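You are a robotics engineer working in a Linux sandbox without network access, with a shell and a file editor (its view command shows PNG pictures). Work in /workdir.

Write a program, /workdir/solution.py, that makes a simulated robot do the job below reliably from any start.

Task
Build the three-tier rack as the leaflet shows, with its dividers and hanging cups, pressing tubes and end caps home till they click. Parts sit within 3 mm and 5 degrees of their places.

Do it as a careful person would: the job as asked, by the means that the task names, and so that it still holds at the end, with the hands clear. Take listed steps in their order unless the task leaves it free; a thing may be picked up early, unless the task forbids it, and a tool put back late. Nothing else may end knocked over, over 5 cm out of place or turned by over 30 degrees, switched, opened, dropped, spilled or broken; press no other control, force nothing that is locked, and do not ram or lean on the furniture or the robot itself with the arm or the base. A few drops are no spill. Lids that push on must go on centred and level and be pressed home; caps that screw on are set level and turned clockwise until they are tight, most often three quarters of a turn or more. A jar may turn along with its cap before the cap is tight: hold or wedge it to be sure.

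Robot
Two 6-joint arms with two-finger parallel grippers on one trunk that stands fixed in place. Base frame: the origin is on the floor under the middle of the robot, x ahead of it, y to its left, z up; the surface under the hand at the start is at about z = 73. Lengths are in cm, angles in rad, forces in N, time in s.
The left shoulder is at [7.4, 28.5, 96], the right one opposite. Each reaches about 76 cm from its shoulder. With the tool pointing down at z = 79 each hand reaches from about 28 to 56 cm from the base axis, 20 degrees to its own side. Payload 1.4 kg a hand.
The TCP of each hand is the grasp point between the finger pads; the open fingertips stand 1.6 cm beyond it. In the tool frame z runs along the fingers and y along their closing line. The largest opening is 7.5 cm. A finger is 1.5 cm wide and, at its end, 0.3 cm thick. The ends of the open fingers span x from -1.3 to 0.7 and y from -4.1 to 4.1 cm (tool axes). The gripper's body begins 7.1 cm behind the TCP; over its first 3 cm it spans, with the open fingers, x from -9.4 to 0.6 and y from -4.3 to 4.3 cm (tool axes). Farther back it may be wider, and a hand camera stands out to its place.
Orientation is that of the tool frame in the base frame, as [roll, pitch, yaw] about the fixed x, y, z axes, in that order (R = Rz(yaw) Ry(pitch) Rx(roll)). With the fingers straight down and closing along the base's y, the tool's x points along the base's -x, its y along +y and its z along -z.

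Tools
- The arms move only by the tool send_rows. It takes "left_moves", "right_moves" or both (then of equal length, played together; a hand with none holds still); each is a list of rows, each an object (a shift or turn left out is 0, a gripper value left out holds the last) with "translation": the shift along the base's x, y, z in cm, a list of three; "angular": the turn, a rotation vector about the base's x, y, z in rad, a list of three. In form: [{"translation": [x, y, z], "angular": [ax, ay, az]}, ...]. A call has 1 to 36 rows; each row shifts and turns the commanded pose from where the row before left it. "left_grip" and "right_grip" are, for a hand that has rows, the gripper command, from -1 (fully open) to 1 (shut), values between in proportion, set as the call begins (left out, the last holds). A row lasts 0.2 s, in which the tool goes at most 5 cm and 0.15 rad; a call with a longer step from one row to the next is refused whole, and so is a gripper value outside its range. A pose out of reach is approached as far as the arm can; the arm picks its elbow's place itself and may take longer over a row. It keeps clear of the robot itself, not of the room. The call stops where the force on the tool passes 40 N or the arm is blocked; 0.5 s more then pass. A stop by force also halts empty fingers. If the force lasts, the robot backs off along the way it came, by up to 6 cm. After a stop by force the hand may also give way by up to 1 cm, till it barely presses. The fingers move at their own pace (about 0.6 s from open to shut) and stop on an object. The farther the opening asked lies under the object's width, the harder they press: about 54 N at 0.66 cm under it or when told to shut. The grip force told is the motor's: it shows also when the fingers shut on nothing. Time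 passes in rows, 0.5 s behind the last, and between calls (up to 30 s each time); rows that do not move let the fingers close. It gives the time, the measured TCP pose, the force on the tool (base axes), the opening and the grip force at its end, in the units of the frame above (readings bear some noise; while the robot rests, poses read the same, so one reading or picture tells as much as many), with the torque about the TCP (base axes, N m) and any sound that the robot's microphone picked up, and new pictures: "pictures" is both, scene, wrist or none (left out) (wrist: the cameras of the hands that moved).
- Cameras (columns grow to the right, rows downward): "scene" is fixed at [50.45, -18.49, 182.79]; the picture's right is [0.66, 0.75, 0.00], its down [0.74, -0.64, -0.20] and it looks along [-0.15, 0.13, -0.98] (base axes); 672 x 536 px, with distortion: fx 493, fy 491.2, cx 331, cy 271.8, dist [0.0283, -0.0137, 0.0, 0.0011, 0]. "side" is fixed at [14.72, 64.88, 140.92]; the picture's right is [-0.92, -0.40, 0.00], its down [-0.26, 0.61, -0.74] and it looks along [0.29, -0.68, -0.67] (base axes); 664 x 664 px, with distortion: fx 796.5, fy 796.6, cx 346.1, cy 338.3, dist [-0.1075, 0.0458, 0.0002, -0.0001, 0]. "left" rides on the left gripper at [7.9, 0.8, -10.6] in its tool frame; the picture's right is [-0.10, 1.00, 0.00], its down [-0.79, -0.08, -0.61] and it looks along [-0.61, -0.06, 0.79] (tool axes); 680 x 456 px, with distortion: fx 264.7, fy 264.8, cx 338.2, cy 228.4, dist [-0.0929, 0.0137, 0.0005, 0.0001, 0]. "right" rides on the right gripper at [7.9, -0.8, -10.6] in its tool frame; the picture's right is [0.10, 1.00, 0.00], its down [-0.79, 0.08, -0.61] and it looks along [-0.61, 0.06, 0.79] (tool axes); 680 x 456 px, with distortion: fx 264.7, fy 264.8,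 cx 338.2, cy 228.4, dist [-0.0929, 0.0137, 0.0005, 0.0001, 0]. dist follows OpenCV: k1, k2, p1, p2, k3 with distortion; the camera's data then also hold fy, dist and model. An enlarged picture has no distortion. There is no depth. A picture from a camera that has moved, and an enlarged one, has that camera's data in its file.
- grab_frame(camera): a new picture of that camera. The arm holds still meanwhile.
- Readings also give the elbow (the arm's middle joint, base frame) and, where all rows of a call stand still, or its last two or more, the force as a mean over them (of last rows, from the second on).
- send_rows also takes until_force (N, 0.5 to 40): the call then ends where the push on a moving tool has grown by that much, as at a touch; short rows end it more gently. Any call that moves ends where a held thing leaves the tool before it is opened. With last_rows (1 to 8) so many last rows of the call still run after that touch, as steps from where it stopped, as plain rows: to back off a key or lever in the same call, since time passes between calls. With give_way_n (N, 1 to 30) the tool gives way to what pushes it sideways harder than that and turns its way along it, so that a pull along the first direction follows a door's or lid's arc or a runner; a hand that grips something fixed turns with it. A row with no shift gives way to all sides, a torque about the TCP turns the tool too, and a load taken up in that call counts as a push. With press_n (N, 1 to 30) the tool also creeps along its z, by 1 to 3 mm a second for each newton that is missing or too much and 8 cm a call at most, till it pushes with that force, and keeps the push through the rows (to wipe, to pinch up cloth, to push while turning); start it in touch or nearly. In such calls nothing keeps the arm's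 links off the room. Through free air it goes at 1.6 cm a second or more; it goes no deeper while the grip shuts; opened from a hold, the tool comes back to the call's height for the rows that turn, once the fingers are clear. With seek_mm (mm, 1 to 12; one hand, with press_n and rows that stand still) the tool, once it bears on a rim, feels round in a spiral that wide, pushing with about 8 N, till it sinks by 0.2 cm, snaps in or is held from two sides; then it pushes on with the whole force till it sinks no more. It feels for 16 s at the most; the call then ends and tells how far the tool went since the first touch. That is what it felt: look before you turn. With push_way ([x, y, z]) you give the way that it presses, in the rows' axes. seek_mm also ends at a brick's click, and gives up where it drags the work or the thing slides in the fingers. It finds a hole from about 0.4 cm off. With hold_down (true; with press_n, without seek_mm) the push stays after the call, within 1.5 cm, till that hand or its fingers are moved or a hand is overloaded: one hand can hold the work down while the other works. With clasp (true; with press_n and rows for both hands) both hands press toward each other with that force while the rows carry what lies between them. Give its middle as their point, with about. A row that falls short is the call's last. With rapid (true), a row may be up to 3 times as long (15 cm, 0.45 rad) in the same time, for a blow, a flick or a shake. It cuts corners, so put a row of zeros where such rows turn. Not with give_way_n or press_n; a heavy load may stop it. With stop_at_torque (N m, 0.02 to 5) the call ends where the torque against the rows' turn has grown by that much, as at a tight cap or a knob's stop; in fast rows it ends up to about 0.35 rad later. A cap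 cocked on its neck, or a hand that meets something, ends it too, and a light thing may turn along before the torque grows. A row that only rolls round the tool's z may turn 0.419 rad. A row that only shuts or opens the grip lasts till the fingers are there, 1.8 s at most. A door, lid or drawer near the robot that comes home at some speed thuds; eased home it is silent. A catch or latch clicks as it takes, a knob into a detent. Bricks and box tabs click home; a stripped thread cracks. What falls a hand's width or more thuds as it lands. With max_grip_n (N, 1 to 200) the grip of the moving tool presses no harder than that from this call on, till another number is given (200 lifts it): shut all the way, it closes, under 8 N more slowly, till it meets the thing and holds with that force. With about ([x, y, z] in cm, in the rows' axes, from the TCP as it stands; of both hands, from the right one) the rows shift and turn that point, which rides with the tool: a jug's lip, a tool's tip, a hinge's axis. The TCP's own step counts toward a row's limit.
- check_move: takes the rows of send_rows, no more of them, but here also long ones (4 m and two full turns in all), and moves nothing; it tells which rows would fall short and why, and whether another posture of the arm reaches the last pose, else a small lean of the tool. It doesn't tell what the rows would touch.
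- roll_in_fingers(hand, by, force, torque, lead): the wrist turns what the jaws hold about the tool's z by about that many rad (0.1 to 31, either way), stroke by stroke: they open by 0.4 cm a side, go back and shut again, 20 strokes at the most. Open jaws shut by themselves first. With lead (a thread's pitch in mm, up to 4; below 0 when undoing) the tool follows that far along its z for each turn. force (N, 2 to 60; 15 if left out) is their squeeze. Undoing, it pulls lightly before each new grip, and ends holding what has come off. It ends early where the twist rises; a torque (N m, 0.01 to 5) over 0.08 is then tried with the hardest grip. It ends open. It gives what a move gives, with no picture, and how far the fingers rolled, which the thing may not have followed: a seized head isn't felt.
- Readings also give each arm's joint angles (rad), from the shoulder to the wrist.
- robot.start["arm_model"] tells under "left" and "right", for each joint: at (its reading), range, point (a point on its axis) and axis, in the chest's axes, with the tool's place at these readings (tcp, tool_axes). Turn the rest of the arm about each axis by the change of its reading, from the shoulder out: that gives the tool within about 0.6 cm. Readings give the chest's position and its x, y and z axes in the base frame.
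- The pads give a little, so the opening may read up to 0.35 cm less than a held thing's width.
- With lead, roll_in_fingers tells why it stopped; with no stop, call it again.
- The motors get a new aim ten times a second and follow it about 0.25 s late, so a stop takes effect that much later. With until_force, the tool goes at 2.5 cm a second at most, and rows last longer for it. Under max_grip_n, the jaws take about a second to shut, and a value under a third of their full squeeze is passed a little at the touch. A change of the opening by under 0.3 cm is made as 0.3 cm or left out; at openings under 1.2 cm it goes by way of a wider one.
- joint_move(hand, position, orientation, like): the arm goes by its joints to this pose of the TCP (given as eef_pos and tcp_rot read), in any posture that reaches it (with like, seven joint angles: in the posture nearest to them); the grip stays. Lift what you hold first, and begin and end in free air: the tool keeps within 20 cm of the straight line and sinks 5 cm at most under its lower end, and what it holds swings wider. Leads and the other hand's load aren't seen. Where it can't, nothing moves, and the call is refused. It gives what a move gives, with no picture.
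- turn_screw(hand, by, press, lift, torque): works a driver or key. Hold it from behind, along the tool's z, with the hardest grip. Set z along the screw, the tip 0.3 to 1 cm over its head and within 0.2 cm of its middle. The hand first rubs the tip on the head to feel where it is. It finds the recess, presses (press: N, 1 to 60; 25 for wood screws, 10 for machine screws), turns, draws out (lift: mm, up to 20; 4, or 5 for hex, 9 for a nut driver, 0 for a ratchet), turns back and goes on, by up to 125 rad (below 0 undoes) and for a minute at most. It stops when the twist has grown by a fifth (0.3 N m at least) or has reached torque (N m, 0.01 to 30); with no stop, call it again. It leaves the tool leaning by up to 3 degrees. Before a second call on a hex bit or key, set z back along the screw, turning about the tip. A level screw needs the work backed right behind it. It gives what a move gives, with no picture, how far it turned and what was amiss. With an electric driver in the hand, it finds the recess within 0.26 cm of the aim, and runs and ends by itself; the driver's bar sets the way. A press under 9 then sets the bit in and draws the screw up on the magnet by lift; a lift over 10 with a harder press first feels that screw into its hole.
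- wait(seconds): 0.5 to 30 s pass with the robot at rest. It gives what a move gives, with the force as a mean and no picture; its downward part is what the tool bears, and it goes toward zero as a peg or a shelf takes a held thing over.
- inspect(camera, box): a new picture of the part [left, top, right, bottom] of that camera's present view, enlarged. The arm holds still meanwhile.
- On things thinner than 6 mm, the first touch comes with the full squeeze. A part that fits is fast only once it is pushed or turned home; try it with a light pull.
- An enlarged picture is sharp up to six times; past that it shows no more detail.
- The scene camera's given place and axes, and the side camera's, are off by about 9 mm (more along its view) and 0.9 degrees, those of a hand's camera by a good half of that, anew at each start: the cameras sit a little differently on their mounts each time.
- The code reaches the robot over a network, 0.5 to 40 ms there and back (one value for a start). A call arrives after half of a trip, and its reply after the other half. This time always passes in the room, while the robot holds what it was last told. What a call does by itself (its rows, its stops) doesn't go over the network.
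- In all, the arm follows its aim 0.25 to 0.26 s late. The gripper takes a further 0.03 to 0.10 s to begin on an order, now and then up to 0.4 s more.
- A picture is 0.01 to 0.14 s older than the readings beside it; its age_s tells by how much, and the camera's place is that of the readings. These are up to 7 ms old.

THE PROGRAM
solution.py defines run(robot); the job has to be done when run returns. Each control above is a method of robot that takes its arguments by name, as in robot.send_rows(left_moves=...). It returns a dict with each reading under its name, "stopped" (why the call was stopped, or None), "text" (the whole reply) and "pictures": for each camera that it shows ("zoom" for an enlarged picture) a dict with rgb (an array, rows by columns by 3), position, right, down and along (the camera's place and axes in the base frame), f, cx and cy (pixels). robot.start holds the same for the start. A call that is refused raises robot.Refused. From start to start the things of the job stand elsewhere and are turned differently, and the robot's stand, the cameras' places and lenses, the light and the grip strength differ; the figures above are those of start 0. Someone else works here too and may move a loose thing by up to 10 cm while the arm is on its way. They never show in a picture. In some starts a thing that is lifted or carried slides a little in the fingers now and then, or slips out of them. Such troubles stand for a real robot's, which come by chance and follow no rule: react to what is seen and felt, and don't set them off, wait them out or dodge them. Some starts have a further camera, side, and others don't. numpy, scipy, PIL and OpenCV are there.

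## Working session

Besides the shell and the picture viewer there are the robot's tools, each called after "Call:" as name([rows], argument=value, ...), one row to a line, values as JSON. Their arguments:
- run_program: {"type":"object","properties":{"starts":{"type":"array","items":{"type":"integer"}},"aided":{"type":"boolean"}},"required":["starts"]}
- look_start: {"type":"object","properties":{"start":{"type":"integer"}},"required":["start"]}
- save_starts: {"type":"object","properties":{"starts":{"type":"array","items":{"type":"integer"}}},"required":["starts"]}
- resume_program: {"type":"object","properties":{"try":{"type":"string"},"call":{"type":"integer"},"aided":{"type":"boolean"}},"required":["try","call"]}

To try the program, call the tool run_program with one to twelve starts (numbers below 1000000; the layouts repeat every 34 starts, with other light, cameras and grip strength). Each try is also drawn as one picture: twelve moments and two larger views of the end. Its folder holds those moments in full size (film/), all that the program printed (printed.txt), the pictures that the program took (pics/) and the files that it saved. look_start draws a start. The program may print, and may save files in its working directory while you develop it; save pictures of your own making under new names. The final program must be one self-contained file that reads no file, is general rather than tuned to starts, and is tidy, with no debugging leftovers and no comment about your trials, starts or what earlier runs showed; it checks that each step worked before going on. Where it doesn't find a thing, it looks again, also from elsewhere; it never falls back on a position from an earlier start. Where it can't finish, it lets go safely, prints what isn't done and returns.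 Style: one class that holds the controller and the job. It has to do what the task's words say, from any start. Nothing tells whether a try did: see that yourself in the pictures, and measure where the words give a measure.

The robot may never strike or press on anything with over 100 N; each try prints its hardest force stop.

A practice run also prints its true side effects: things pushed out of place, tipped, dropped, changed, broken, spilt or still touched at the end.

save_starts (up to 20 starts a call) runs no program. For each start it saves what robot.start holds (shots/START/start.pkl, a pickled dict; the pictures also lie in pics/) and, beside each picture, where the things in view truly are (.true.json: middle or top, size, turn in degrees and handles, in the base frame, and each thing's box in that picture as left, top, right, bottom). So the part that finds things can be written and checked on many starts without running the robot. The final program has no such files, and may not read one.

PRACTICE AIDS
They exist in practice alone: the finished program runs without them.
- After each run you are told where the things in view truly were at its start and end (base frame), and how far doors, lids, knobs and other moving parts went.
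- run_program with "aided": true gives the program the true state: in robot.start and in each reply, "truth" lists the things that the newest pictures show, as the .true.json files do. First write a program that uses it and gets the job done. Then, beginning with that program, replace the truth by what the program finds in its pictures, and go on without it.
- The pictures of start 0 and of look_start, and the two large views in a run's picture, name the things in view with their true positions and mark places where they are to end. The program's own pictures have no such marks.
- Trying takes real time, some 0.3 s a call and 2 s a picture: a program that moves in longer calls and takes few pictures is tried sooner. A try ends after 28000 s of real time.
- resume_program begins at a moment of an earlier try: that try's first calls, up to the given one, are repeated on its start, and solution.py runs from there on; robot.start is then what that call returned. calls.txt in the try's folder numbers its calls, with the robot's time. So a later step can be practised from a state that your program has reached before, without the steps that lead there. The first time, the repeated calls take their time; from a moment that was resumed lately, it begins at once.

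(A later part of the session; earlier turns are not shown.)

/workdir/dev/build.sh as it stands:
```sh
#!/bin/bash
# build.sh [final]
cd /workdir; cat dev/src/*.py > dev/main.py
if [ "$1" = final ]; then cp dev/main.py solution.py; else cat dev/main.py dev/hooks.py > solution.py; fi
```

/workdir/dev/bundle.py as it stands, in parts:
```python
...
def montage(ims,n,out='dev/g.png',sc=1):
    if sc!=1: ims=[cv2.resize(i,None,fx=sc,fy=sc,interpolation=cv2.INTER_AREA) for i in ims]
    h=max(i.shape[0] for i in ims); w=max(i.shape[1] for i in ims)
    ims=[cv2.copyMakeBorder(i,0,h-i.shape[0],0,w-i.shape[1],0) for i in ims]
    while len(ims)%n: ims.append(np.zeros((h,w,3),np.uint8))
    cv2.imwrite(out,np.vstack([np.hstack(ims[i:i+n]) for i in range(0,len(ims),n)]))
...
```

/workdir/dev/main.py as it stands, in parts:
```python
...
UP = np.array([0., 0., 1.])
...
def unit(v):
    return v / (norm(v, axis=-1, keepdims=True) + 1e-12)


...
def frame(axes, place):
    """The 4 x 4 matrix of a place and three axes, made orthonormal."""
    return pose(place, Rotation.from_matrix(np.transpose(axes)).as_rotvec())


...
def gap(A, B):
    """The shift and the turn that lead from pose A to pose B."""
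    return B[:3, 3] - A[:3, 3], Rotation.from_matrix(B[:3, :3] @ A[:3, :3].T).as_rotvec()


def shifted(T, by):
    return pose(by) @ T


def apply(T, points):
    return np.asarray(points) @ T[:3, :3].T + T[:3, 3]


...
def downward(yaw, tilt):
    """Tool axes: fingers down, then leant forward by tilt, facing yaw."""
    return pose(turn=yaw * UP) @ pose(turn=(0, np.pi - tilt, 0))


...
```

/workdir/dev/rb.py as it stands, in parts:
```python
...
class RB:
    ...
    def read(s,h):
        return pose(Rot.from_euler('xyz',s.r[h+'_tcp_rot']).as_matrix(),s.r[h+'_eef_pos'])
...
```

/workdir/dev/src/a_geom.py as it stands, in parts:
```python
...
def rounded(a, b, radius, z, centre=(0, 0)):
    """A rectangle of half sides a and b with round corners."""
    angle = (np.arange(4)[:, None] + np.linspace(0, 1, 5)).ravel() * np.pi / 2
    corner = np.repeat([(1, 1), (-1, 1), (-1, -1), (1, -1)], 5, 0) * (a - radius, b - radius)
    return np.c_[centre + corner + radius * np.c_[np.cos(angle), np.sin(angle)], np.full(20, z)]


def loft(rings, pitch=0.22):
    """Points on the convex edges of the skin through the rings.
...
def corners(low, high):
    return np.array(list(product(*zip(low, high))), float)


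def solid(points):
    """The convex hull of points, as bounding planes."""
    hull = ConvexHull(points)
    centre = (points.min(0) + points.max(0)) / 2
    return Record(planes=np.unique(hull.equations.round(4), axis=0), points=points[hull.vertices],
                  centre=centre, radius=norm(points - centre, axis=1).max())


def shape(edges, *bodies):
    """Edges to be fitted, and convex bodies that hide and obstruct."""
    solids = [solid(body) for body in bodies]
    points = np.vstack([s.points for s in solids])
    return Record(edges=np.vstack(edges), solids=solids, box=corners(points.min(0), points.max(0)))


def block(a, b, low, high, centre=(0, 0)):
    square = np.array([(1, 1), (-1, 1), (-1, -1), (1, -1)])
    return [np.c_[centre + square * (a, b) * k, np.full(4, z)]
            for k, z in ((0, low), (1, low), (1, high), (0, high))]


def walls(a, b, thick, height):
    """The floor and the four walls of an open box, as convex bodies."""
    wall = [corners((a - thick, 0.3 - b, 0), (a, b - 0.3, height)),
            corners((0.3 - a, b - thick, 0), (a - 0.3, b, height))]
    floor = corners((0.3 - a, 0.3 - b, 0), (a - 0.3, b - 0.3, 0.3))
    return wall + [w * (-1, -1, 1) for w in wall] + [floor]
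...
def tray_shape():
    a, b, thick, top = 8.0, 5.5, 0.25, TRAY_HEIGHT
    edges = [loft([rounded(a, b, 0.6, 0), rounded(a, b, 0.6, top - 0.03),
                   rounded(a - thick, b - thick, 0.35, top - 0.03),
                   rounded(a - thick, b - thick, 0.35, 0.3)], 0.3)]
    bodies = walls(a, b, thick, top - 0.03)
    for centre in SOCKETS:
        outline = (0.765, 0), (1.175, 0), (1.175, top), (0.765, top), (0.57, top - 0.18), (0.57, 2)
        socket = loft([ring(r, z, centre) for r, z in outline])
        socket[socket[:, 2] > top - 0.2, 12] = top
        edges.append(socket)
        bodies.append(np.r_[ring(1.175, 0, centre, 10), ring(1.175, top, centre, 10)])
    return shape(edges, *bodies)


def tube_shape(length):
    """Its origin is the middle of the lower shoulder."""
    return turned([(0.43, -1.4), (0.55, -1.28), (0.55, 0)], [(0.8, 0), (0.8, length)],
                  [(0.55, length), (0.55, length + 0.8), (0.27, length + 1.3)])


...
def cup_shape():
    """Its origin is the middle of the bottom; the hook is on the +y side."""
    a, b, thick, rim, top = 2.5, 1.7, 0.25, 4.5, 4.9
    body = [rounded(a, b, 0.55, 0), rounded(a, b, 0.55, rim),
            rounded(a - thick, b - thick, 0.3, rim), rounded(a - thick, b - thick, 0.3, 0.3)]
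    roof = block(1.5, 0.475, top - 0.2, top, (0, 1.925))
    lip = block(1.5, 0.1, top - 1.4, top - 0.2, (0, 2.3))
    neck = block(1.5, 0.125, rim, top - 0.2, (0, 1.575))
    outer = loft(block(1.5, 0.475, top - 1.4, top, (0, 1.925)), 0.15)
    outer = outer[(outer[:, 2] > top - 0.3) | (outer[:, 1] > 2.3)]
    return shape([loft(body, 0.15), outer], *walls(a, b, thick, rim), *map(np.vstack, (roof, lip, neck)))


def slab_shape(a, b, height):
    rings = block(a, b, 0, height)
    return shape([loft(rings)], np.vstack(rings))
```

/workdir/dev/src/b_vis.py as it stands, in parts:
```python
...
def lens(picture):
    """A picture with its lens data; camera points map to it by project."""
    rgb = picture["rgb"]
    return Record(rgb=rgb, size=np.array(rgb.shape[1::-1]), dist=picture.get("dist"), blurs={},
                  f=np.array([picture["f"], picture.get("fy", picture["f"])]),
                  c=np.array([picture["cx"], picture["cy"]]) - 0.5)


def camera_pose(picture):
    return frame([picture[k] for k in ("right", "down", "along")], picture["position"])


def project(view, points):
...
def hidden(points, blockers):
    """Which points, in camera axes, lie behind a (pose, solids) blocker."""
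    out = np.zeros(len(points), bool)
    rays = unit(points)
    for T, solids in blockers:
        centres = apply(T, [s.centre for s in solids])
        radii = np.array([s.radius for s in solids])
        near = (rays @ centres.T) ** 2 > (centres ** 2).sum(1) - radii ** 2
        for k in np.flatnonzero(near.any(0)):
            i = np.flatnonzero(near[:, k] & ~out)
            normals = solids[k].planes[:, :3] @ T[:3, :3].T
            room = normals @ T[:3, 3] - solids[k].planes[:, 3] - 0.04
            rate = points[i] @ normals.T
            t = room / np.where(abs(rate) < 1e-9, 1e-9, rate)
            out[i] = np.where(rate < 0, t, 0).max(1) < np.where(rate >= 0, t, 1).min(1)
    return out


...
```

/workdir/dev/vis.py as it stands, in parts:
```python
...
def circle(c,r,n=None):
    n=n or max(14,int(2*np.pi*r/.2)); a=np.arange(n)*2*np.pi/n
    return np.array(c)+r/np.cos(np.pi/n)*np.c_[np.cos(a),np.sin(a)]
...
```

View /workdir/dev/g.png

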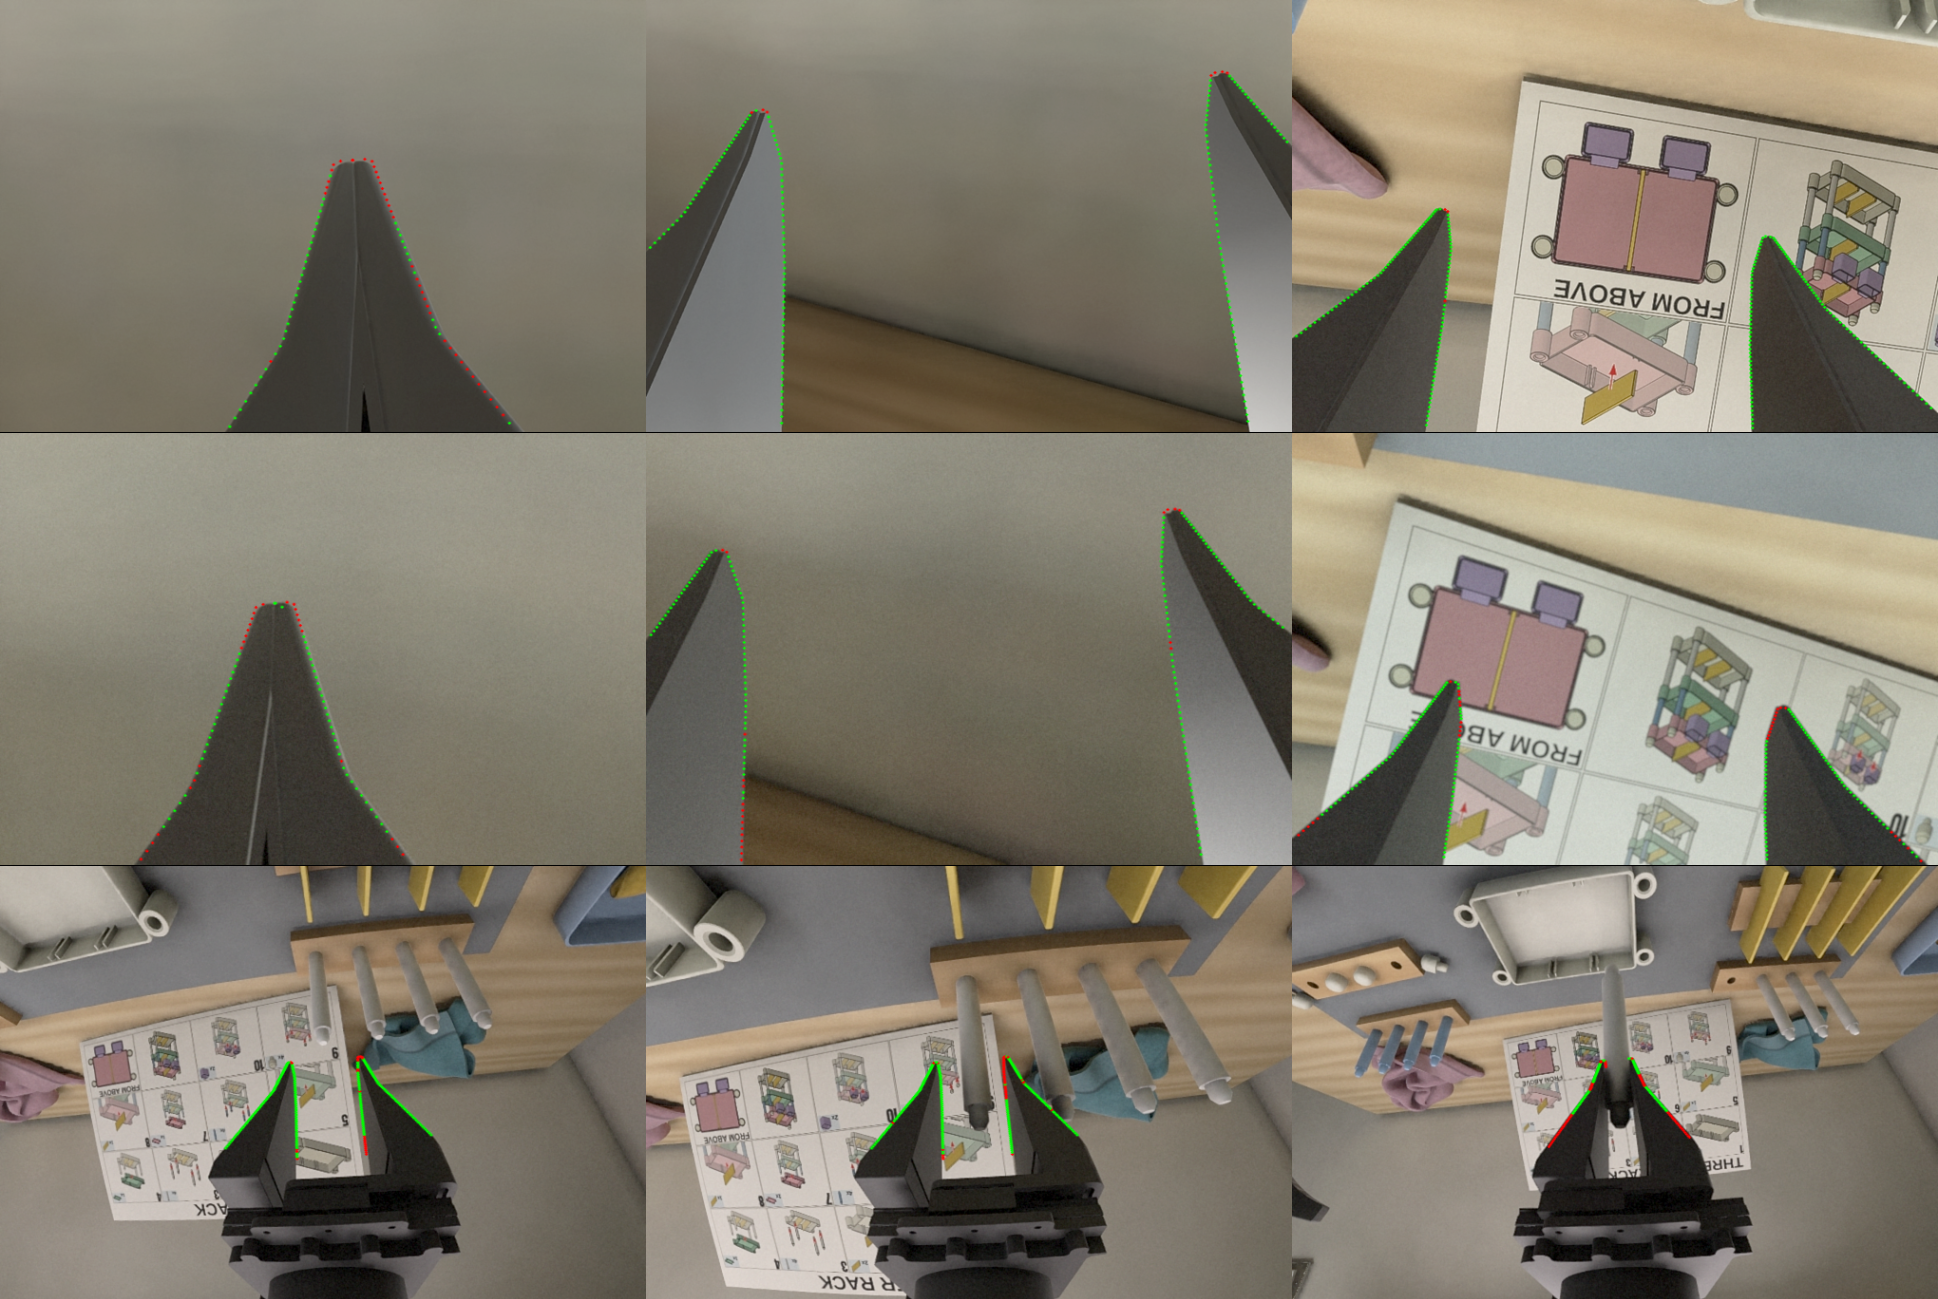

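```bash
cd /workdir; cat > dev/src/c_arm.py <<'E'


# ---------------------------------------------------------------- arms

JOINTS = [0, 1, 3, 4, 5, 6]


def screw(point, axis):
    S = np.zeros((4, 4))
    S[:3] = np.c_[np.cross(np.eye(3), axis), np.cross(point, axis)]
    return S


def links(screws, q):
    """How far each of the six links has moved at joint angles q."""
    T, moved = np.eye(4), []
    for S, angle in zip(screws, np.moveaxis(q, -1, 0)):
        angle = angle[..., None, None]
        T = T @ (np.eye(4) + np.sin(angle) * S + (1 - np.cos(angle)) * S @ S)
        moved.append(T)
    return moved


def arm_model(start, name):
    """The joints and the tool of an arm, with all joints at zero."""
    model, chest = start["arm_model"][name], np.array(start["chest position"])
    at, limits, points, axes = (np.array(model[k])[JOINTS] for k in ("at", "range", "point", "axis"))
    back = links(map(screw, points + chest, unit(axes)), -at)
    points = np.array([apply(T, p) for T, p in zip(back, points + chest)])
    axes = np.round([T[:3, :3] @ a for T, a in zip(back, axes)])
    home = back[-1] @ frame(model["tool_axes"], model["tcp"] + chest)
    home[:3, :3] = home[:3, :3].round()
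    screws = list(map(screw, points, axes))
    points[4, 0] = points[5, 0]
    return Record(name=name, side=-axes[0, 2], limits=limits, points=points, home=home, screws=screws)


def forward(arm, q):
    return links(arm.screws, q)[-1] @ arm.home


def inverse(arm, T):
    """Joint angles for tool poses T; out of reach, the elbow comes out straight."""
    move, s = T @ inv(arm.home), arm.side
    wrist = move[..., :3, :3] @ arm.points[4] + move[..., :3, 3] - arm.points[0]
    yaw = np.arctan2(wrist[..., 1], wrist[..., 0])
    M = Rotation.from_rotvec(-yaw[..., None] * UP).as_matrix() @ move[..., :3, :3]
    pitch = np.arctan2(-s * M[..., 0, 1], -s * M[..., 2, 1])
    shoulder, upper, fore, last = np.diff(arm.points[:5], axis=0) @ (1j, 0, 1)
    span = wrist[..., 2] + 1j * norm(wrist[..., :2], axis=-1) - shoulder - last * np.exp(1j * pitch)
    cosine = (abs(span) ** 2 - abs(upper) ** 2 - abs(fore) ** 2) / abs(2 * upper * fore)
    elbow = np.arccos(cosine.clip(-1, 1)) - np.angle(fore / upper)
    lean = np.angle(span / (upper + fore * np.exp(1j * elbow)))
    return np.stack([-s * yaw, lean, elbow, np.angle(np.exp(1j * (pitch - lean - elbow))),
                     np.arccos(M[..., 1, 1].clip(-1, 1)),
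                     np.arctan2(-s * M[..., 1, 0], s * M[..., 1, 2])], -1)
E
dev/build.sh; cat > dev/c3.py <<'E'
from bundle import *
st=pickle.load(open('shots/3/start.pkl','rb'))
for h in('left','right'):
    a=arm_model(st,h); q=np.array(st[h+'_joint angles'])[JOINTS]
    print(forward(a,q)[:3,3],st[h+'_eef_pos'],q,inverse(a,forward(a,q)))
    Q=np.random.default_rng(0).uniform([-1,-.3,.5,-1.5,.2,-2],[1,1.2,2.2,1.5,2.9,2],(1000,6)); T=forward(a,Q); print(np.percentile(abs(forward(a,inverse(a,T))-T).max((1,2)),[50,90,99]), np.percentile(abs(inverse(a,T)-Q).max(1),[50,90,99]))
E
python dev/c3.py
cat > dev/exp1.py <<'E'


import pickle
def run(robot):
    st=robot.start; A={h:arm_model(st,h) for h in('left','right')}; log=[]; rng=np.random.default_rng(1)
    rd=lambda r,h:np.array(r[h+'_joint angles'])[JOINTS]
    aim={h:rd(st,h) for h in A}; last=[st]
    def path(qs,tag,hold=0):
        moves={}
        for h,Q in qs.items():
            T=forward(A[h],np.vstack([aim[h],Q])); aim[h]=np.array(Q[-1])
            moves[h+'_moves']=[dict(zip(('translation','angular'),map(list,gap(a,b)))) for a,b in zip(T,T[1:])]+[{}]*0+[{'translation':[0,0,0]}]*hold
        r=robot.send_rows(**moves); last[0]=r
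        log.append(dict(tag=tag,aim={h:aim[h].copy() for h in A},r={k:v for k,v in r.items() if k!='pictures'}))
    def go(qs,tag,hold=0):
        n=1
        for h,q in qs.items():
            T=forward(A[h],np.linspace(aim[h],q,41)); g=np.array([[norm(x) for x in gap(a,b)] for a,b in zip(T,T[1:])]).max(0)*40
            n=max(n,int(np.ceil(max(g/(3.5,.12)))))
        path({h:np.linspace(aim[h],q,n+1)[1:] for h,q in qs.items()},tag,hold)
    def wait(t,tag):
        r=robot.wait(seconds=t); log.append(dict(tag=tag,aim={h:aim[h].copy() for h in A},r={k:v for k,v in r.items() if k!='pictures'}))
    home={h:inverse(A[h],shifted(downward(-.3*A[h].side,.45),(42,18*A[h].side,97))) for h in A}
    go(home,'home')
    for t in(.5,.5,1,2,4): wait(t,'creep')
    for k in range(8):
        go({h:home[h]+rng.normal(size=6)*.04 for h in A},'far'); wait(1,'far+1')
    for size in (.002,.005):
        for sign in [1]*6+[-1]*8:
            go({h:aim[h]+sign*size for h in A},'step%g'%(sign*size),1)
    for k in range(6):
        c={h:home[h]+rng.normal(size=6)*.04 for h in A}; go(c,'pre')
        amp=np.array([.012,-.010,.008,-.006,.004,-.002,0])[:,None]*np.array([1,1,1,2,2,2])
        path({h:c[h]+amp for h in A},'dither',1); wait(1,'dither+1')
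    pickle.dump(log,open('log.pkl','wb'))
E
cat dev/main.py dev/exp1.py > solution.py
```

```text
[ 24.45   48.256 102.704] [24.41, 48.27, 102.73] [-0.668  0.086  1.548  1.501  1.581 -0.667] [-0.668  0.086  1.548  1.501  1.581 -0.667]
[0.004 0.006 0.007] [0.    0.001 0.001]
[ 27.718 -44.288  95.9  ] [27.73, -44.3, 95.89] [-0.494  0.098  1.806  1.234  1.583 -0.494] [-0.494  0.098  1.806  1.234  1.583 -0.494]
[0.003 0.003 0.003] [0.    0.    0.001]
```

Call:
run_program(starts=[2,36])

```text
start 2: the program ran to its end; ended at 85 s after 68 calls; force stops 0; side effects: none; picture: runs/008_start2/film.png
truly, at the start (base frame, cm): cream rack tray middle [54.3, -17.0, 75.4], turned 75.0 degrees; green rack tray middle [41.5, 18.0, 75.4], turned -90.0 degrees; pink rack tray middle [41.5, -40.0, 75.4], turned -90.0 degrees; yellow tray divider middle [55.5, 24.9, 76.2], turned -90.0 degrees; yellow tray divider middle [55.5, 20.3, 76.2], turned -90.0 degrees; yellow tray divider middle [55.5, 15.7, 76.2], turned -90.0 degrees; yellow tray divider middle [55.5, 11.1, 76.2], turned -90.0 degrees; purple hanging cup middle [36.8, -14.0, 76.0], turned -76.0 degrees; purple hanging cup middle [35.7, -24.7, 76.0], turned 119.0 degrees; long white tube middle [66.0, 24.9, 80.2], turned -90.0 degrees; long white tube middle [66.0, 20.3, 80.2], turned -90.0 degrees; long white tube middle [66.0, 15.7, 80.2], turned -90.0 degrees; long white tube middle [66.0, 11.1, 80.2], turned -90.0 degrees; short blue tube middle [66.0, -33.1, 79.0], turned -90.0 degrees; short blue tube middle [66.0, -37.7, 79.0], turned -90.0 degrees; short blue tube middle [66.0, -42.3, 79.0], turned -90.0 degrees
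truly, at the end (base frame, cm): cream rack tray middle [54.3, -17.0, 75.4], turned 75.0 degrees; green rack tray middle [41.5, 18.0, 75.4], turned -90.0 degrees; pink rack tray middle [41.5, -40.0, 75.4], turned -90.0 degrees; yellow tray divider middle [55.5, 24.9, 76.2], turned -90.0 degrees; yellow tray divider middle [55.5, 20.3, 76.2], turned -90.0 degrees; yellow tray divider middle [55.5, 15.7, 76.2], turned -90.0 degrees; yellow tray divider middle [55.5, 11.1, 76.2], turned -90.0 degrees; purple hanging cup middle [36.8, -14.0, 76.0], turned -76.0 degrees; purple hanging cup middle [35.7, -24.7, 76.0], turned 119.0 degrees; long white tube middle [66.0, 24.9, 80.2], turned -90.0 degrees; long white tube middle [66.0, 20.3, 80.2], turned -90.0 degrees; long white tube middle [66.0, 15.7, 80.2], turned -90.0 degrees; long white tube middle [66.0, 11.1, 80.2], turned -90.0 degrees; short blue tube middle [66.0, -33.1, 79.0], turned -90.0 degrees; short blue tube middle [66.0, -37.7, 79.0], turned -90.0 degrees; short blue tube middle [66.0, -42.3, 79.0], turned -90.0 degrees

start 36: the program ran to its end; ended at 85 s after 68 calls; force stops 0; side effects: none; picture: runs/008_start36/film.png
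truly, at the start (base frame, cm): cream rack tray middle [54.3, -17.0, 75.4], turned 75.0 degrees; green rack tray middle [41.5, 18.0, 75.4], turned -90.0 degrees; pink rack tray middle [41.5, -40.0, 75.4], turned -90.0 degrees; yellow tray divider middle [55.5, 24.9, 76.2], turned -90.0 degrees; yellow tray divider middle [55.5, 20.3, 76.2], turned -90.0 degrees; yellow tray divider middle [55.5, 15.7, 76.2], turned -90.0 degrees; yellow tray divider middle [55.5, 11.1, 76.2], turned -90.0 degrees; purple hanging cup middle [36.8, -14.0, 76.0], turned -76.0 degrees; purple hanging cup middle [35.7, -24.7, 76.0], turned 119.0 degrees; long white tube middle [66.0, 24.9, 80.2], turned -90.0 degrees; long white tube middle [66.0, 20.3, 80.2], turned -90.0 degrees; long white tube middle [66.0, 15.7, 80.2], turned -90.0 degrees; long white tube middle [66.0, 11.1, 80.2], turned -90.0 degrees; short blue tube middle [66.0, -33.1, 79.0], turned -90.0 degrees; short blue tube middle [66.0, -37.7, 79.0], turned -90.0 degrees; short blue tube middle [66.0, -42.3, 79.0], turned -90.0 degrees
truly, at the end (base frame, cm): cream rack tray middle [54.3, -17.0, 75.4], turned 75.0 degrees; green rack tray middle [41.5, 18.0, 75.4], turned -90.0 degrees; pink rack tray middle [41.5, -40.0, 75.4], turned -90.0 degrees; yellow tray divider middle [55.5, 24.9, 76.2], turned -90.0 degrees; yellow tray divider middle [55.5, 20.3, 76.2], turned -90.0 degrees; yellow tray divider middle [55.5, 15.7, 76.2], turned -90.0 degrees; yellow tray divider middle [55.5, 11.1, 76.2], turned -90.0 degrees; purple hanging cup middle [36.8, -14.0, 76.0], turned -76.0 degrees; purple hanging cup middle [35.7, -24.7, 76.0], turned 119.0 degrees; long white tube middle [66.0, 24.9, 80.2], turned -90.0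 degrees; long white tube middle [66.0, 20.3, 80.2], turned -90.0 degrees; long white tube middle [66.0, 15.7, 80.2], turned -90.0 degrees; long white tube middle [66.0, 11.1, 80.2], turned -90.0 degrees; short blue tube middle [66.0, -33.1, 79.0], turned -90.0 degrees; short blue tube middle [66.0, -37.7, 79.0], turned -90.0 degrees; short blue tube middle [66.0, -42.3, 79.0], turned -90.0 degrees
```

```bash
cd /workdir; cat > dev/c4.py <<'E'
from bundle import *
L=pickle.load(open(sys.argv[1]+'/log.pkl','rb')); st=pickle.load(open('shots/2/start.pkl','rb')); A={h:arm_model(st,h) for h in('left','right')}
np.set_printoptions(precision=0,floatmode='fixed',linewidth=200,formatter={'float':lambda x:'%4.0f'%x})
for e in L:
    s='%-12s %5.1f'%(e['tag'],e['r']['time_s'])
    for h in sys.argv[2:]:
        q=np.array(e['r'][h+'_joint angles'])[JOINTS]
        s+=' %s %s F%s'%(1e3*(q-e['aim'][h]),100*(np.array(e['r'][h+'_eef_pos'])-forward(A[h],e['aim'][h])[:3,3]),np.array(e['r'][h+'_wrist_force']))
    print(s)
E
python dev/c4.py runs/008_start2 left right; python dev/c4.py runs/008_start36 left | tail -47 | head -32
```

```text
home           2.5 [  -5    1    5    2   -1   -0] [ -11   19  -19] F[  -3    1   -2] [   1   -1    2    6   -0   -1] [ -18   -6   -5] F[  -1   -1   -1]
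creep          3.5 [  -3    1    2    4   -1   -0] [  -6   11  -10] F[  -2   -0   -0] [   1   -1    2    6   -0   -1] [ -18   -6   -4] F[  -0   -0   -0]
creep          4.5 [  -3    1    2    4   -1   -0] [  -6   11  -10] F[  -1    0   -0] [   1   -1    2    6   -0   -1] [ -18   -6   -4] F[  -1   -1   -1]
creep          6.0 [  -3    1    2    4   -1   -0] [  -6   11  -10] F[  -1   -0   -0] [   1   -1    2    6   -0   -1] [ -18   -6   -4] F[  -1   -0   -0]
creep          8.5 [  -3    1    2    4   -1   -0] [  -6   10  -10] F[  -0   -0   -0] [   1   -1    2    6   -0   -1] [ -17   -6   -3] F[  -1    0   -1]
creep         13.0 [  -3    1    2    2   -1   -0] [  -5   10   -9] F[  -1    0   -1] [   1   -1    2    6   -0   -1] [ -16   -5   -3] F[   0    0   -0]
far           13.7 [  -5   -6    4   -6   -1   -4] [   7   20   13] F[   2   -1    1] [   6   -6   -1   -2    5    0] [   1   19   23] F[   2    1    1]
far+1         15.2 [  -3   -6    4   -6   -1   -4] [   5   13   11] F[   1    1    0] [   6   -6   -1   -2    5   -2] [   1   19   23] F[  -0   -0    1]
far           15.9 [   4   13   -7    4    4    4] [   5  -15  -25] F[   4   -2    1] [   2    1    6    3    1   -1] [ -21    3  -21] F[   4    2    1]
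far+1         17.4 [   6   13   -7    4    4    6] [   6  -16  -26] F[   2   -1    0] [   4   -1    6   -0   -1   -1] [ -18    9  -13] F[   1   -0    0]
far           18.4 [  -0    9   -7   10   -3   -4] [  -7    1  -17] F[  -2    0   -2] [  -1   -3   18  -13   -0    3] [ -10   -4  -38] F[  -2   -2   -1]
far+1         19.9 [   1    4   -2    3    2   -2] [  -4    3   -5] F[   0    0    1] [  -1   -3   18  -13    2    4] [ -10   -9  -39] F[   1    1   -0]
far           20.8 [  -3   -8    2    1    4    3] [  -2   20   23] F[  -0    1    0] [   2   -5    5   -5    5    2] [  -4   -1    2] F[   3   -0    1]
far+1         22.3 [  -3   -8    2    1    4    3] [  -2   20   22] F[   0    0    0] [   2   -5    5   -3    4    2] [  -5    1    0] F[  -0    1    1]
far           23.2 [  -4   -6    3    3   -4    1] [ -14    9   12] F[  -0    1   -0] [  -1    0   -2   -1    1   -2] [  11   -8    6] F[   1    0    0]
far+1         24.7 [  -4   -6    3    3   -4    1] [ -15    9   13] F[  -0    1    0] [  -3    0   -2   -1    3   -2] [  12  -11    6] F[   2   -0    1]
far           25.6 [   0    1    8    0   -1   -1] [ -19    5  -25] F[  -2    1   -2] [   2   -5    2   -1   -5   -1] [  -7   13    9] F[  -4   -2   -1]
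far+1         27.1 [   0    1    8    0    1   -1] [ -20    4  -24] F[  -1    0   -1] [   2   -5    2   -1   -5   -1] [  -6   12   11] F[  -1   -0   -1]
far           28.1 [   2   -3   -0   -5   -1    3] [   6  -12   14] F[   0   -1    0] [   3   10   -7   -0    6    2] [  14   14  -20] F[   5    1    1]
far+1         29.6 [   4   -3   -0   -1   -0    3] [  -3  -10   10] F[   1   -0   -0] [   5   12   -7   -0    6    2] [  14   15  -23] F[   1    0   -0]
far           30.5 [  -1    2   10   -5   -2   -0] [ -11    5  -35] F[   4   -1    1] [   2    9   -9    6   -3    5] [   4   18   -4] F[  -3   -1   -2]
far+1         32.0 [   1    2   10   -5   -2   -0] [ -13    0  -36] F[  -0    1    0] [   1    9  -11    6   -5    5] [   6   18    0] F[  -1   -1   -1]
step0.002     32.9 [  -0    0   10   -7   -4   -0] [  -8   -1  -21] F[   0    0   -2] [  -1    5  -10   -1   -7    3] [  21   19   10] F[   2    0    0]
step0.002     33.9 [  -0   -2    8   -4   -6   -0] [ -12   -6  -11] F[  -1    1   -0] [  -2    5  -12    4   -0    1] [  16    5   17] F[  -0    0    0]
step0.002     34.8 [  -2   -4    8   -6   -8   -2] [  -5   -4   -0] F[   0    0   -0] [  -0    1   -3   -2   -1   -1] [  10    3    6] F[   1   -0    0]
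step0.002     35.7 [   3   -4    4   -1    0    3] [  -9   -6    8] F[  -0    1   -1] [  -2   -1   -5   -0   -1   -3] [  16   -1   17] F[   1   -0    0]
step0.002     36.6 [   3   -6    2   -1    0    1] [  -3   -8   19] F[  -1    0    1] [  -4   -1   -4    1   -3   -3] [  12   -7   13] F[   1    0    0]
step0.002     37.5 [   3    2   -4    6   -2   -1] [ -10   -6    4] F[  -0   -0   -0] [  -1   -2    0   -3   -0   -5] [   9    2   12] F[   0   -0    0]
step-0.002    38.4 [   1    2   -2    4   -2   -1] [  -7   -8   -6] F[   0   -1   -1] [   1   -0    0    1    2   -3] [  -3   -1   -2] F[  -0   -1   -1]
step-0.002    39.4 [   1    4   -0    4    0    1] [  -9   -5  -16] F[   0   -1   -0] [  -0    2    0    5   -1   -1] [ -11   -2  -11] F[   0   -0   -1]
step-0.002    40.3 [   3    6    1    6    2    3] [ -19   -6  -28] F[  -0    1   -2] [   2    4   -1    2    1    1] [  -2    1  -15] F[  -1    0    0]
step-0.002    41.2 [   5    5    3    1    3    5] [ -15  -11  -25] F[   0   -1   -1] [   2    6   -5    7    3    1] [  -6    0  -12] F[  -0    0   -0]
step-0.002    42.1 [   4    7   -1    9    5    7] [ -18   -2  -23] F[  -0    0   -1] [   2    7   -6    6    3    3] [   1    5  -12] F[   1    1    0]
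step-0.002    43.0 [   6    4    3    2    7    9] [ -14   -6  -23] F[   0   -0   -1] [   4    7   -6    6    5    5] [  -3   10  -10] F[   0   -0   -0]
step-0.002    44.0 [   4    6   -2    4    7    4] [  -4   -8  -10] F[   1   -1   -0] [   6    7   -6    8    6    0] [  -9   14  -16] F[   1    0   -0]
step-0.002    44.9 [   6    8   -0    6    9    4] [ -14   -5  -25] F[  -0   -0   -1] [   3    2   -4    1    4   -1] [   5    9    5] F[   0    0    0]
step0.005     45.8 [   3    1   -0   -1    4   -1] [  -1   -3   -0] F[   1   -1    0] [  -2   -1   -2   -4   -3   -5] [  13    2   12] F[   1   -0    0]
step0.005     46.7 [   5   -4    2   -4    4    6] [  -2  -13   10] F[  -2    0   -0] [  -2    4  -12    7   -1   -3] [  16   -4   19] F[   0    0    1]
step0.005     47.6 [   2   -2   -1    0   -1    1] [   0  -10   11] F[  -1    0   -0] [  -2   -1   -3    2   -2   -8] [   8   -3   14] F[   1    0    0]
step0.005     48.6 [  -1   -5    1   -5   -4   -0] [  11   -7   20] F[   0    0    1] [  -1   -4   -6    2   -2   -2] [  13    3   33] F[  -1   -1    0]
step0.005     49.5 [  -1   -3   -2   -2   -7   -5] [   5   -4   17] F[  -0    0   -0] [  -6   -7   -4   -1   -3   -9] [  17  -12   38] F[   2    1    1]
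step0.005     50.4 [   1   -3    3   -3    2   -0] [   2   -1    5] F[  -2    2   -0] [  -3   -5   -6    3   -5  -10] [  12   -3   36] F[   1    0    2]
step-0.005    51.3 [   6    2    5    2    7    7] [ -20   -8  -17] F[  -0   -0    0] [  -0   -0   -8   13   -0    0] [ -12    1   16] F[  -1   -0   -0]
step-0.005    52.2 [   7    3    3    3   10   10] [ -18  -12  -18] F[  -0    0    0] [   2    1   -1    7    3    0] [ -16    1   -8] F[   1    0   -1]
step-0.005    53.2 [   5    1   10   -2    3    7] [ -23  -14  -30] F[   1   -1   -0] [   2    6   -5    9    3   -1] [ -14    0  -16] F[  -1   -0   -2]
step-0.005    54.1 [   7    6   -3    5    6   10] [  -7  -18  -10] F[  -1    0   -0] [   2    6   -3    9    3    4] [ -13    4  -19] F[   1    1   -1]
step-0.005    55.0 [   3   10   -0    3    2    1] [  -7   -2  -32] F[  -1    0    0] [   5    1    4   -2    3   -1] [  -9   11  -13] F[   3    1    2]
step-0.005    55.9 [   6    6    5    1    5    6] [ -18  -10  -35] F[  -0   -0   -0] [  -1    2    5    3    2    2] [ -17   -9  -29] F[  -1   -0   -0]
step-0.005    56.9 [   8    2    5    0    9   11] [ -16  -12  -25] F[  -1    1   -2] [   4    2    0    3    4    0] [  -6    3  -11] F[   2    1    1]
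step-0.005    57.8 [   8    6   -0    4    8    5] [  -9  -19  -18] F[  -1   -1   -1] [   4    7   -8   11    7    3] [  -8    3   -9] F[  -1   -1   -1]
pre           58.7 [   5   11    1   -1    5   -2] [  -0  -12  -37] F[   2   -1    0] [   4   -3   -9    4    4   -3] [  11   10   38] F[  -4   -0   -1]
dither        60.8 [   3   -0    6   -2    4    0] [ -11   -1  -19] F[  -3    2   -2] [   4    5   -4    3    2    1] [   1   10   -5] F[  -0   -0    0]
dither+1      62.3 [   1   -0    6   -2    4    0] [ -10    1  -18] F[  -1    0   -1] [   4    5   -4    3    2    1] [   1   10   -5] F[   1    0    1]
pre           63.3 [  -1    3    1   -2   -1    3] [   5    2  -13] F[  -0    1   -1] [  -2    5    0    1    1   -1] [   4   -8  -10] F[   5    1    2]
dither        65.5 [   6    3    2    1    4    5] [ -14  -11  -18] F[   1   -1    0] [   3    5   -3    1   -1   -1] [   4   13    1] F[   4    1    2]
dither+1      67.0 [   6    3    2    1    4    5] [ -14  -12  -18] F[   2   -1    0] [   1    5   -5    1   -2   -1] [   6    8   -1] F[  -0    0   -1]
pre           67.9 [  11   -3   15   -4    6    9] [ -30  -25  -33] F[   0   -1    0] [   2    6   -5    4   -0   -1] [   3   10   -5] F[  -1    0   -1]
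dither        70.0 [   1    3   -4    1    1   -0] [   5   -4    3] F[  -1    0    0] [  -2    8   -9    5   -1   -1] [  12   -1    1] F[   1    1    0]
dither+1      71.5 [   1    3   -4    1    1   -0] [   5   -4    3] F[   0   -1    0] [  -2    8   -9    5   -1   -1] [  12   -1    1] F[  -0    1   -1]
pre           72.4 [   3   -6    2    1    3   -0] [  -7   -2   18] F[   0   -1    0] [  -3    8   -1   -2   -1   -1] [   9   -5  -27] F[  -0   -0   -2]
dither        74.5 [   3    1    3   -4    3   -2] [   3   -5   -6] F[  -4    1   -1] [  -1   -3   -2    1   -5   -3] [  -1    2   14] F[   0   -1   -1]
dither+1      76.0 [   3    1    3   -4    5   -0] [   1   -8   -5] F[   0    0    1] [  -1   -3   -2    1   -5   -3] [  -0    1   14] F[   1    0    0]
pre           76.8 [  -0   11    2  -10   -0    1] [  18   -5  -42] F[   2   -1   -0] [  -8   -1   -7   11   -2   -7] [   6  -32   19] F[  -0   -2   -1]
dither        78.9 [   3    1   -2    4    5    2] [  -9   -7    2] F[  -1    0   -0] [  -3    4   -5    4   -2   -3] [   9   -2    1] F[   1   -0    0]
dither+1      80.4 [   3    1   -2    4    3    2] [  -9   -7    2] F[  -1   -0   -0] [  -3    4   -5    4   -2   -3] [   9   -2    1] F[   0    0    0]
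pre           81.4 [   2    2   -2    2   -3   -5] [  -2  -11    2] F[  -4    1   -4] [   5    1  -19   18   -4    5] [   5   32   48] F[   0    0   -0]
dither        83.5 [  -1    2   -2   -3   -4    0] [   9   -6   -2] F[   0   -0    0] [   1   -1   -4    0    2    1] [   4   10   13] F[   0   -1    0]
dither+1      85.0 [  -1    2   -2   -3   -4    0] [   9   -6   -3] F[   0    0    0] [   3   -1   -2    0    2    1] [   3   14   11] F[   0   -0   -0]
far+1         32.3 [   1    3    1    5   -4    2] [ -18   -1  -17] F[  -0   -0   -1]
step0.002     33.2 [  -1    1    5   -4   -6   -0] [  -7   -4  -11] F[   1   -0    1]
step0.002     34.2 [  -0    0   -3    3   -3   -2] [  -4   -2    3] F[  -0    0   -0]
step0.002     35.1 [  -2   -2    1   -1   -5   -4] [   0    0    4] F[   2   -0    1]
step0.002     36.0 [  -0   -2   -1    4   -3    3] [  -8   -1    8] F[  -1    1   -0]
step0.002     36.9 [  -2   -4    4   -1   -5    1] [  -7    7    4] F[   2    1    0]
step0.002     37.8 [   1   -6    2   -1   -2   -0] [  -4    1   15] F[   0    0    0]
step-0.002    38.7 [   1    0   -2    4   -0    2] [  -8   -5    4] F[  -1    2    0]
step-0.002    39.6 [  -0    2    0    4   -5    3] [ -12    1  -10] F[  -1   -1   -1]
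step-0.002    40.5 [   2    4   -3    3   -3    5] [  -6   -8   -6] F[   0   -1    1]
step-0.002    41.5 [   2    4   -4    8   -1    5] [ -11   -2  -12] F[  -1   -1   -2]
step-0.002    42.4 [   4    6   -1    7    1    7] [ -18   -5  -26] F[  -1   -0   -1]
step-0.002    43.3 [   2    6   -2    4    1    2] [  -7   -8  -17] F[  -2    1   -2]
step-0.002    44.2 [   3    6    0    4    2    2] [  -9   -5  -23] F[   0    0   -0]
step-0.002    45.1 [   5    7   -3    6    4    2] [ -10   -3  -25] F[   0    0   -1]
step0.005     46.0 [  -0    0    2    1   -1   -3] [  -7    6  -10] F[  -4    2   -3]
step0.005     46.9 [  -2   -2   -1    1   -5   -6] [   0    6   10] F[   0    0   -1]
step0.005     47.8 [   2   -5    4    0   -1   -0] [ -15   -2   -1] F[  -4    2   -2]
step0.005     48.7 [  -3   -6    3   -2   -8   -4] [  -2    3   16] F[  -0    0    1]
step0.005     49.6 [  -1   -6    1   -2   -2    2] [   0   -2   17] F[   0   -1   -1]
step0.005     50.5 [   1   -1   -4    2   -2   -3] [   4   -3   14] F[   0   -1    0]
step-0.005    51.5 [  -0    4   -4    7   -2    2] [ -10   -4   -5] F[  -1    0   -1]
step-0.005    52.4 [   2    4   -1    2   -2    5] [  -6   -9  -14] F[   3   -2    1]
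step-0.005    53.3 [   5    7   -4    5    1    3] [  -5  -15  -20] F[   2   -1    1]
step-0.005    54.2 [  -0    7   -3    8   -3    5] [ -16    3  -28] F[   1    0   -1]
step-0.005    55.1 [   1    2    2    1   -1    1] [  -9    2  -13] F[   1   -1   -0]
step-0.005    56.0 [   1    3    4    2   -2    6] [ -14   -2  -20] F[  -4    0   -1]
step-0.005    56.9 [   3   -2    5   -1    2    4] [ -16   -7  -10] F[  -1    0    1]
step-0.005    57.8 [   4    3    0    7    5    7] [ -16   -6  -15] F[  -1   -0   -0]
pre           58.9 [   3    3    4   -1    2   -0] [  -6   -4  -16] F[   1    0    1]
dither        61.0 [   1    1   -0    1   -0   -0] [  -6   -6   -3] F[   0   -1   -1]
dither+1      62.5 [   1    1   -0    1   -0   -0] [  -6   -6   -3] F[   1    0    1]
```

```bash
cd /workdir
python - <<'E'
import re
s=open('dev/src/a_geom.py').read()
old=s[s.index('def solid(points):'):s.index('def block(')]
new='''def solid(points):
    """The convex hull of points, as bounding planes and as a bounding box."""
    low, high = points.min(0), points.max(0)
    return Record(planes=np.unique(ConvexHull(points).equations.round(4), axis=0), points=points,
                  centre=(low + high) / 2, half=(high - low) / 2)


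def skin(points, pitch):
    """Points about a pitch apart all over the convex hull of points."""
    cloud = [points]
    for triangle in points[ConvexHull(points).simplices]:
        n = int(2 * norm(triangle - np.roll(triangle, 1, 0), axis=1).max() / pitch) + 1
        cloud.append(np.array([(i, j, n - i - j) for i in range(n + 1) for j in range(n + 1 - i)]) @ triangle / n)
    cloud = np.vstack(cloud)
    return cloud[np.unique((cloud / pitch).round(), axis=0, return_index=True)[1]]


def shape(edges, *bodies):
    """Edges to be fitted, and convex bodies that hide and obstruct."""
    points = np.vstack(bodies)
    low, high = points.min(0), points.max(0)
    return Record(edges=np.vstack(edges or [np.zeros((0, 13))]), solids=[solid(body) for body in bodies],
                  box=corners(low, high), centre=(low + high) / 2, points=points)


'''
s=s.replace(old,new)
s=s.replace("edges = [loft([rounded(a, b, 0.6, 0), rounded(a, b, 0.6, top - 0.03),","edges = [loft([rounded(a - 1, b - 1, 0.6, 0), rounded(a, b, 0.6, 0), rounded(a, b, 0.6, top - 0.03),")
s=s.replace("body = [rounded(a, b, 0.55, 0),","body = [rounded(a - 1, b - 1, 0.55, 0), rounded(a, b, 0.55, 0),")
s=s.replace('''    return shape([loft(rings)], np.vstack(rings))
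''','''    return shape([loft(rings)], np.vstack(rings))


FINGER = [(-4.9, 0.9, -5.0, 1.95), (-1.25, 0.7, -2.75, 0.62), (0.15, 0.62, -1.78, 0.42), (1.5, 0.54, -0.58, 0.23)]


def finger_rings(width):
    """Sections of the +y finger, from FINGER's height, two sides and thickness."""
    return [np.array([(near, width / 2 + thick, z), (far, width / 2 + 0.3 * thick, z),
                      (far, width / 2, z), (near, width / 2, z)]) for z, near, far, thick in FINGER]


def finger_edges(width):
    """The fingers' outline as their own camera sees it."""
    rings = finger_rings(width)
    edges = loft(rings + [np.tile(rings[-1].mean(0), (4, 1))], 0.1)
    x, y, z = edges[:, :3].T
    edges = edges[np.where(x > 0, y > width / 2 + 0.01, z > -2.5)]
    return np.r_[edges, edges * np.r_[np.tile((1, -1, 1), 3), 1, 1, -1, 1]]


def hand_shape(width, side):
    """Fingers, gripper body, wrist motors, and last the camera on its stick."""
    y = width / 2
    rings = [corners((-9.5, y, -7.6), (1.0, y + 2.7, -6))] + finger_rings(width)
    rings[1][1, 1] = y + 1.9
    finger = [np.r_[rings[0], rings[1]], np.r_[rings[1], rings[2]],
              np.r_[rings[2], rings[4], rings[4] + (0, 0, 0.1)]]
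    return shape([], *finger, *(f * (1, -1, 1) for f in finger),
                 corners((-9.5, -4.6, -9.4), (1.0, 4.6, -6.8)), corners((-7.6, -3.3, -22), (-1.2, 3.3, -9)),
                 corners((-2, side * 0.8 - 0.7, -13.5), (8, side * 0.8 + 0.7, -12)),
                 corners((6.9, side * 0.8 - 1.4, -14.1), (10.3, side * 0.8 + 1.4, -10.6)))
''')
open('dev/src/a_geom.py','w').write(s)
s=open('dev/src/b_vis.py').read()
s=s.replace("radii = np.array([s.radius for s in solids])","radii = norm([s.half for s in solids], axis=1)")
open('dev/src/b_vis.py','w').write(s)
E
cat >> dev/src/c_arm.py <<'E'


def strain(arm, q):
    """Grows as joints near their limits or the elbow straightens; 1 or more is out of reach."""
    low, high = arm.limits.T + [(0, 0, 0.45, 0, 0.25, 0), (0, 0, 0, 0, -0.25, 0)]
    return np.clip(1.2 - np.minimum(q - low, high - q) / 0.35, 0, None).max(-1) ** 2


def limb_shapes(arm):
    """Upper arm, forearm and wrist link, with all joints at zero."""
    ball = corners((-3.4, -4, -3.4), (3.4, 4, 3.4))
    return [shape([], np.r_[ball + a, ball + b]) for a, b in zip(arm.points[1:4], arm.points[2:5])]


def clearance(points, obstacles, reach=3.0):
    """How far, up to reach, each set of points keeps off the (pose, shape) obstacles."""
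    flat = points.reshape(-1, 3)
    x, y, z = flat.T.copy()
    room = np.full(len(flat), reach)
    for T, body in obstacles:
        box = apply(T, body.box)
        low, high = box.min(0) - reach, box.max(0) + reach
        i = np.flatnonzero((x > low[0]) & (x < high[0]) & (y > low[1]) & (y < high[1])
                           & (z > low[2]) & (z < high[2]))
        local = apply(inv(T), flat[i]).T
        for s in body.solids if len(i) else ():
            d = abs(local - s.centre[:, None]) - s.half[:, None]
            room[i] = np.minimum(room[i], norm(np.maximum(d, 0), axis=0) + np.minimum(d.max(0), 0))
    return room.reshape(points.shape[:2]).min(1)
E
dev/build.sh; cat > dev/c5.py <<'E'
from bundle import *
t=time.time(); h=hand_shape(3,1); print(time.time()-t); t=time.time()
print([len(skin(s.points,p)) for s,p in zip(h.solids,[2,1.5,.8]*2+[2.5,3,2,2])],time.time()-t)
st=pickle.load(open('shots/3/start.pkl','rb')); a=arm_model(st,'left'); print([len(skin(s.points,4)) for s in limb_shapes(a)],len(skin(tray_shape().points,2)),len(skin(tube_shape(10).points,1.2)))
ims=[]
for s in (0,2,9,12):
    st=pickle.load(open(f'shots/{s}/start.pkl','rb'))
    for cam in ('scene','side'):
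        p=st['pictures'][cam]; v=lens(p); C=inv(camera_pose(p)); im=(255*(p['rgb'][...,::-1]/255.)**.6).astype(np.uint8).copy()
        def draw(P,col):
            for u in project(v,apply(C,P)): cv2.circle(im,tuple(np.round(u).astype(int)),1,col,-1)
        for hn in('left','right'):
            a=arm_model(st,hn); q=np.array(st[hn+'_joint angles'])[JOINTS]; L=links(a.screws,q)
            for T,b in zip(L[1:4],limb_shapes(a)): draw(apply(T,skin(b.points,2)),(0,255,0))
            draw(apply(forward(a,q),np.vstack([skin(s.points,1.5) for s in hand_shape(7.5,a.side).solids])),(0,0,255))
        for x in (10,14): draw(np.linspace((x,-40,90),(x,40,90),17),(255,255,0))
        ims.append(im)
montage(ims[:6],3,sc=.95)
E
python dev/c5.py
```

```text
0.0019845962524414062
[32, 25, 26, 32, 25, 26, 50, 54, 24, 18] 0.007847070693969727
[74, 75, 24] 186 55
```

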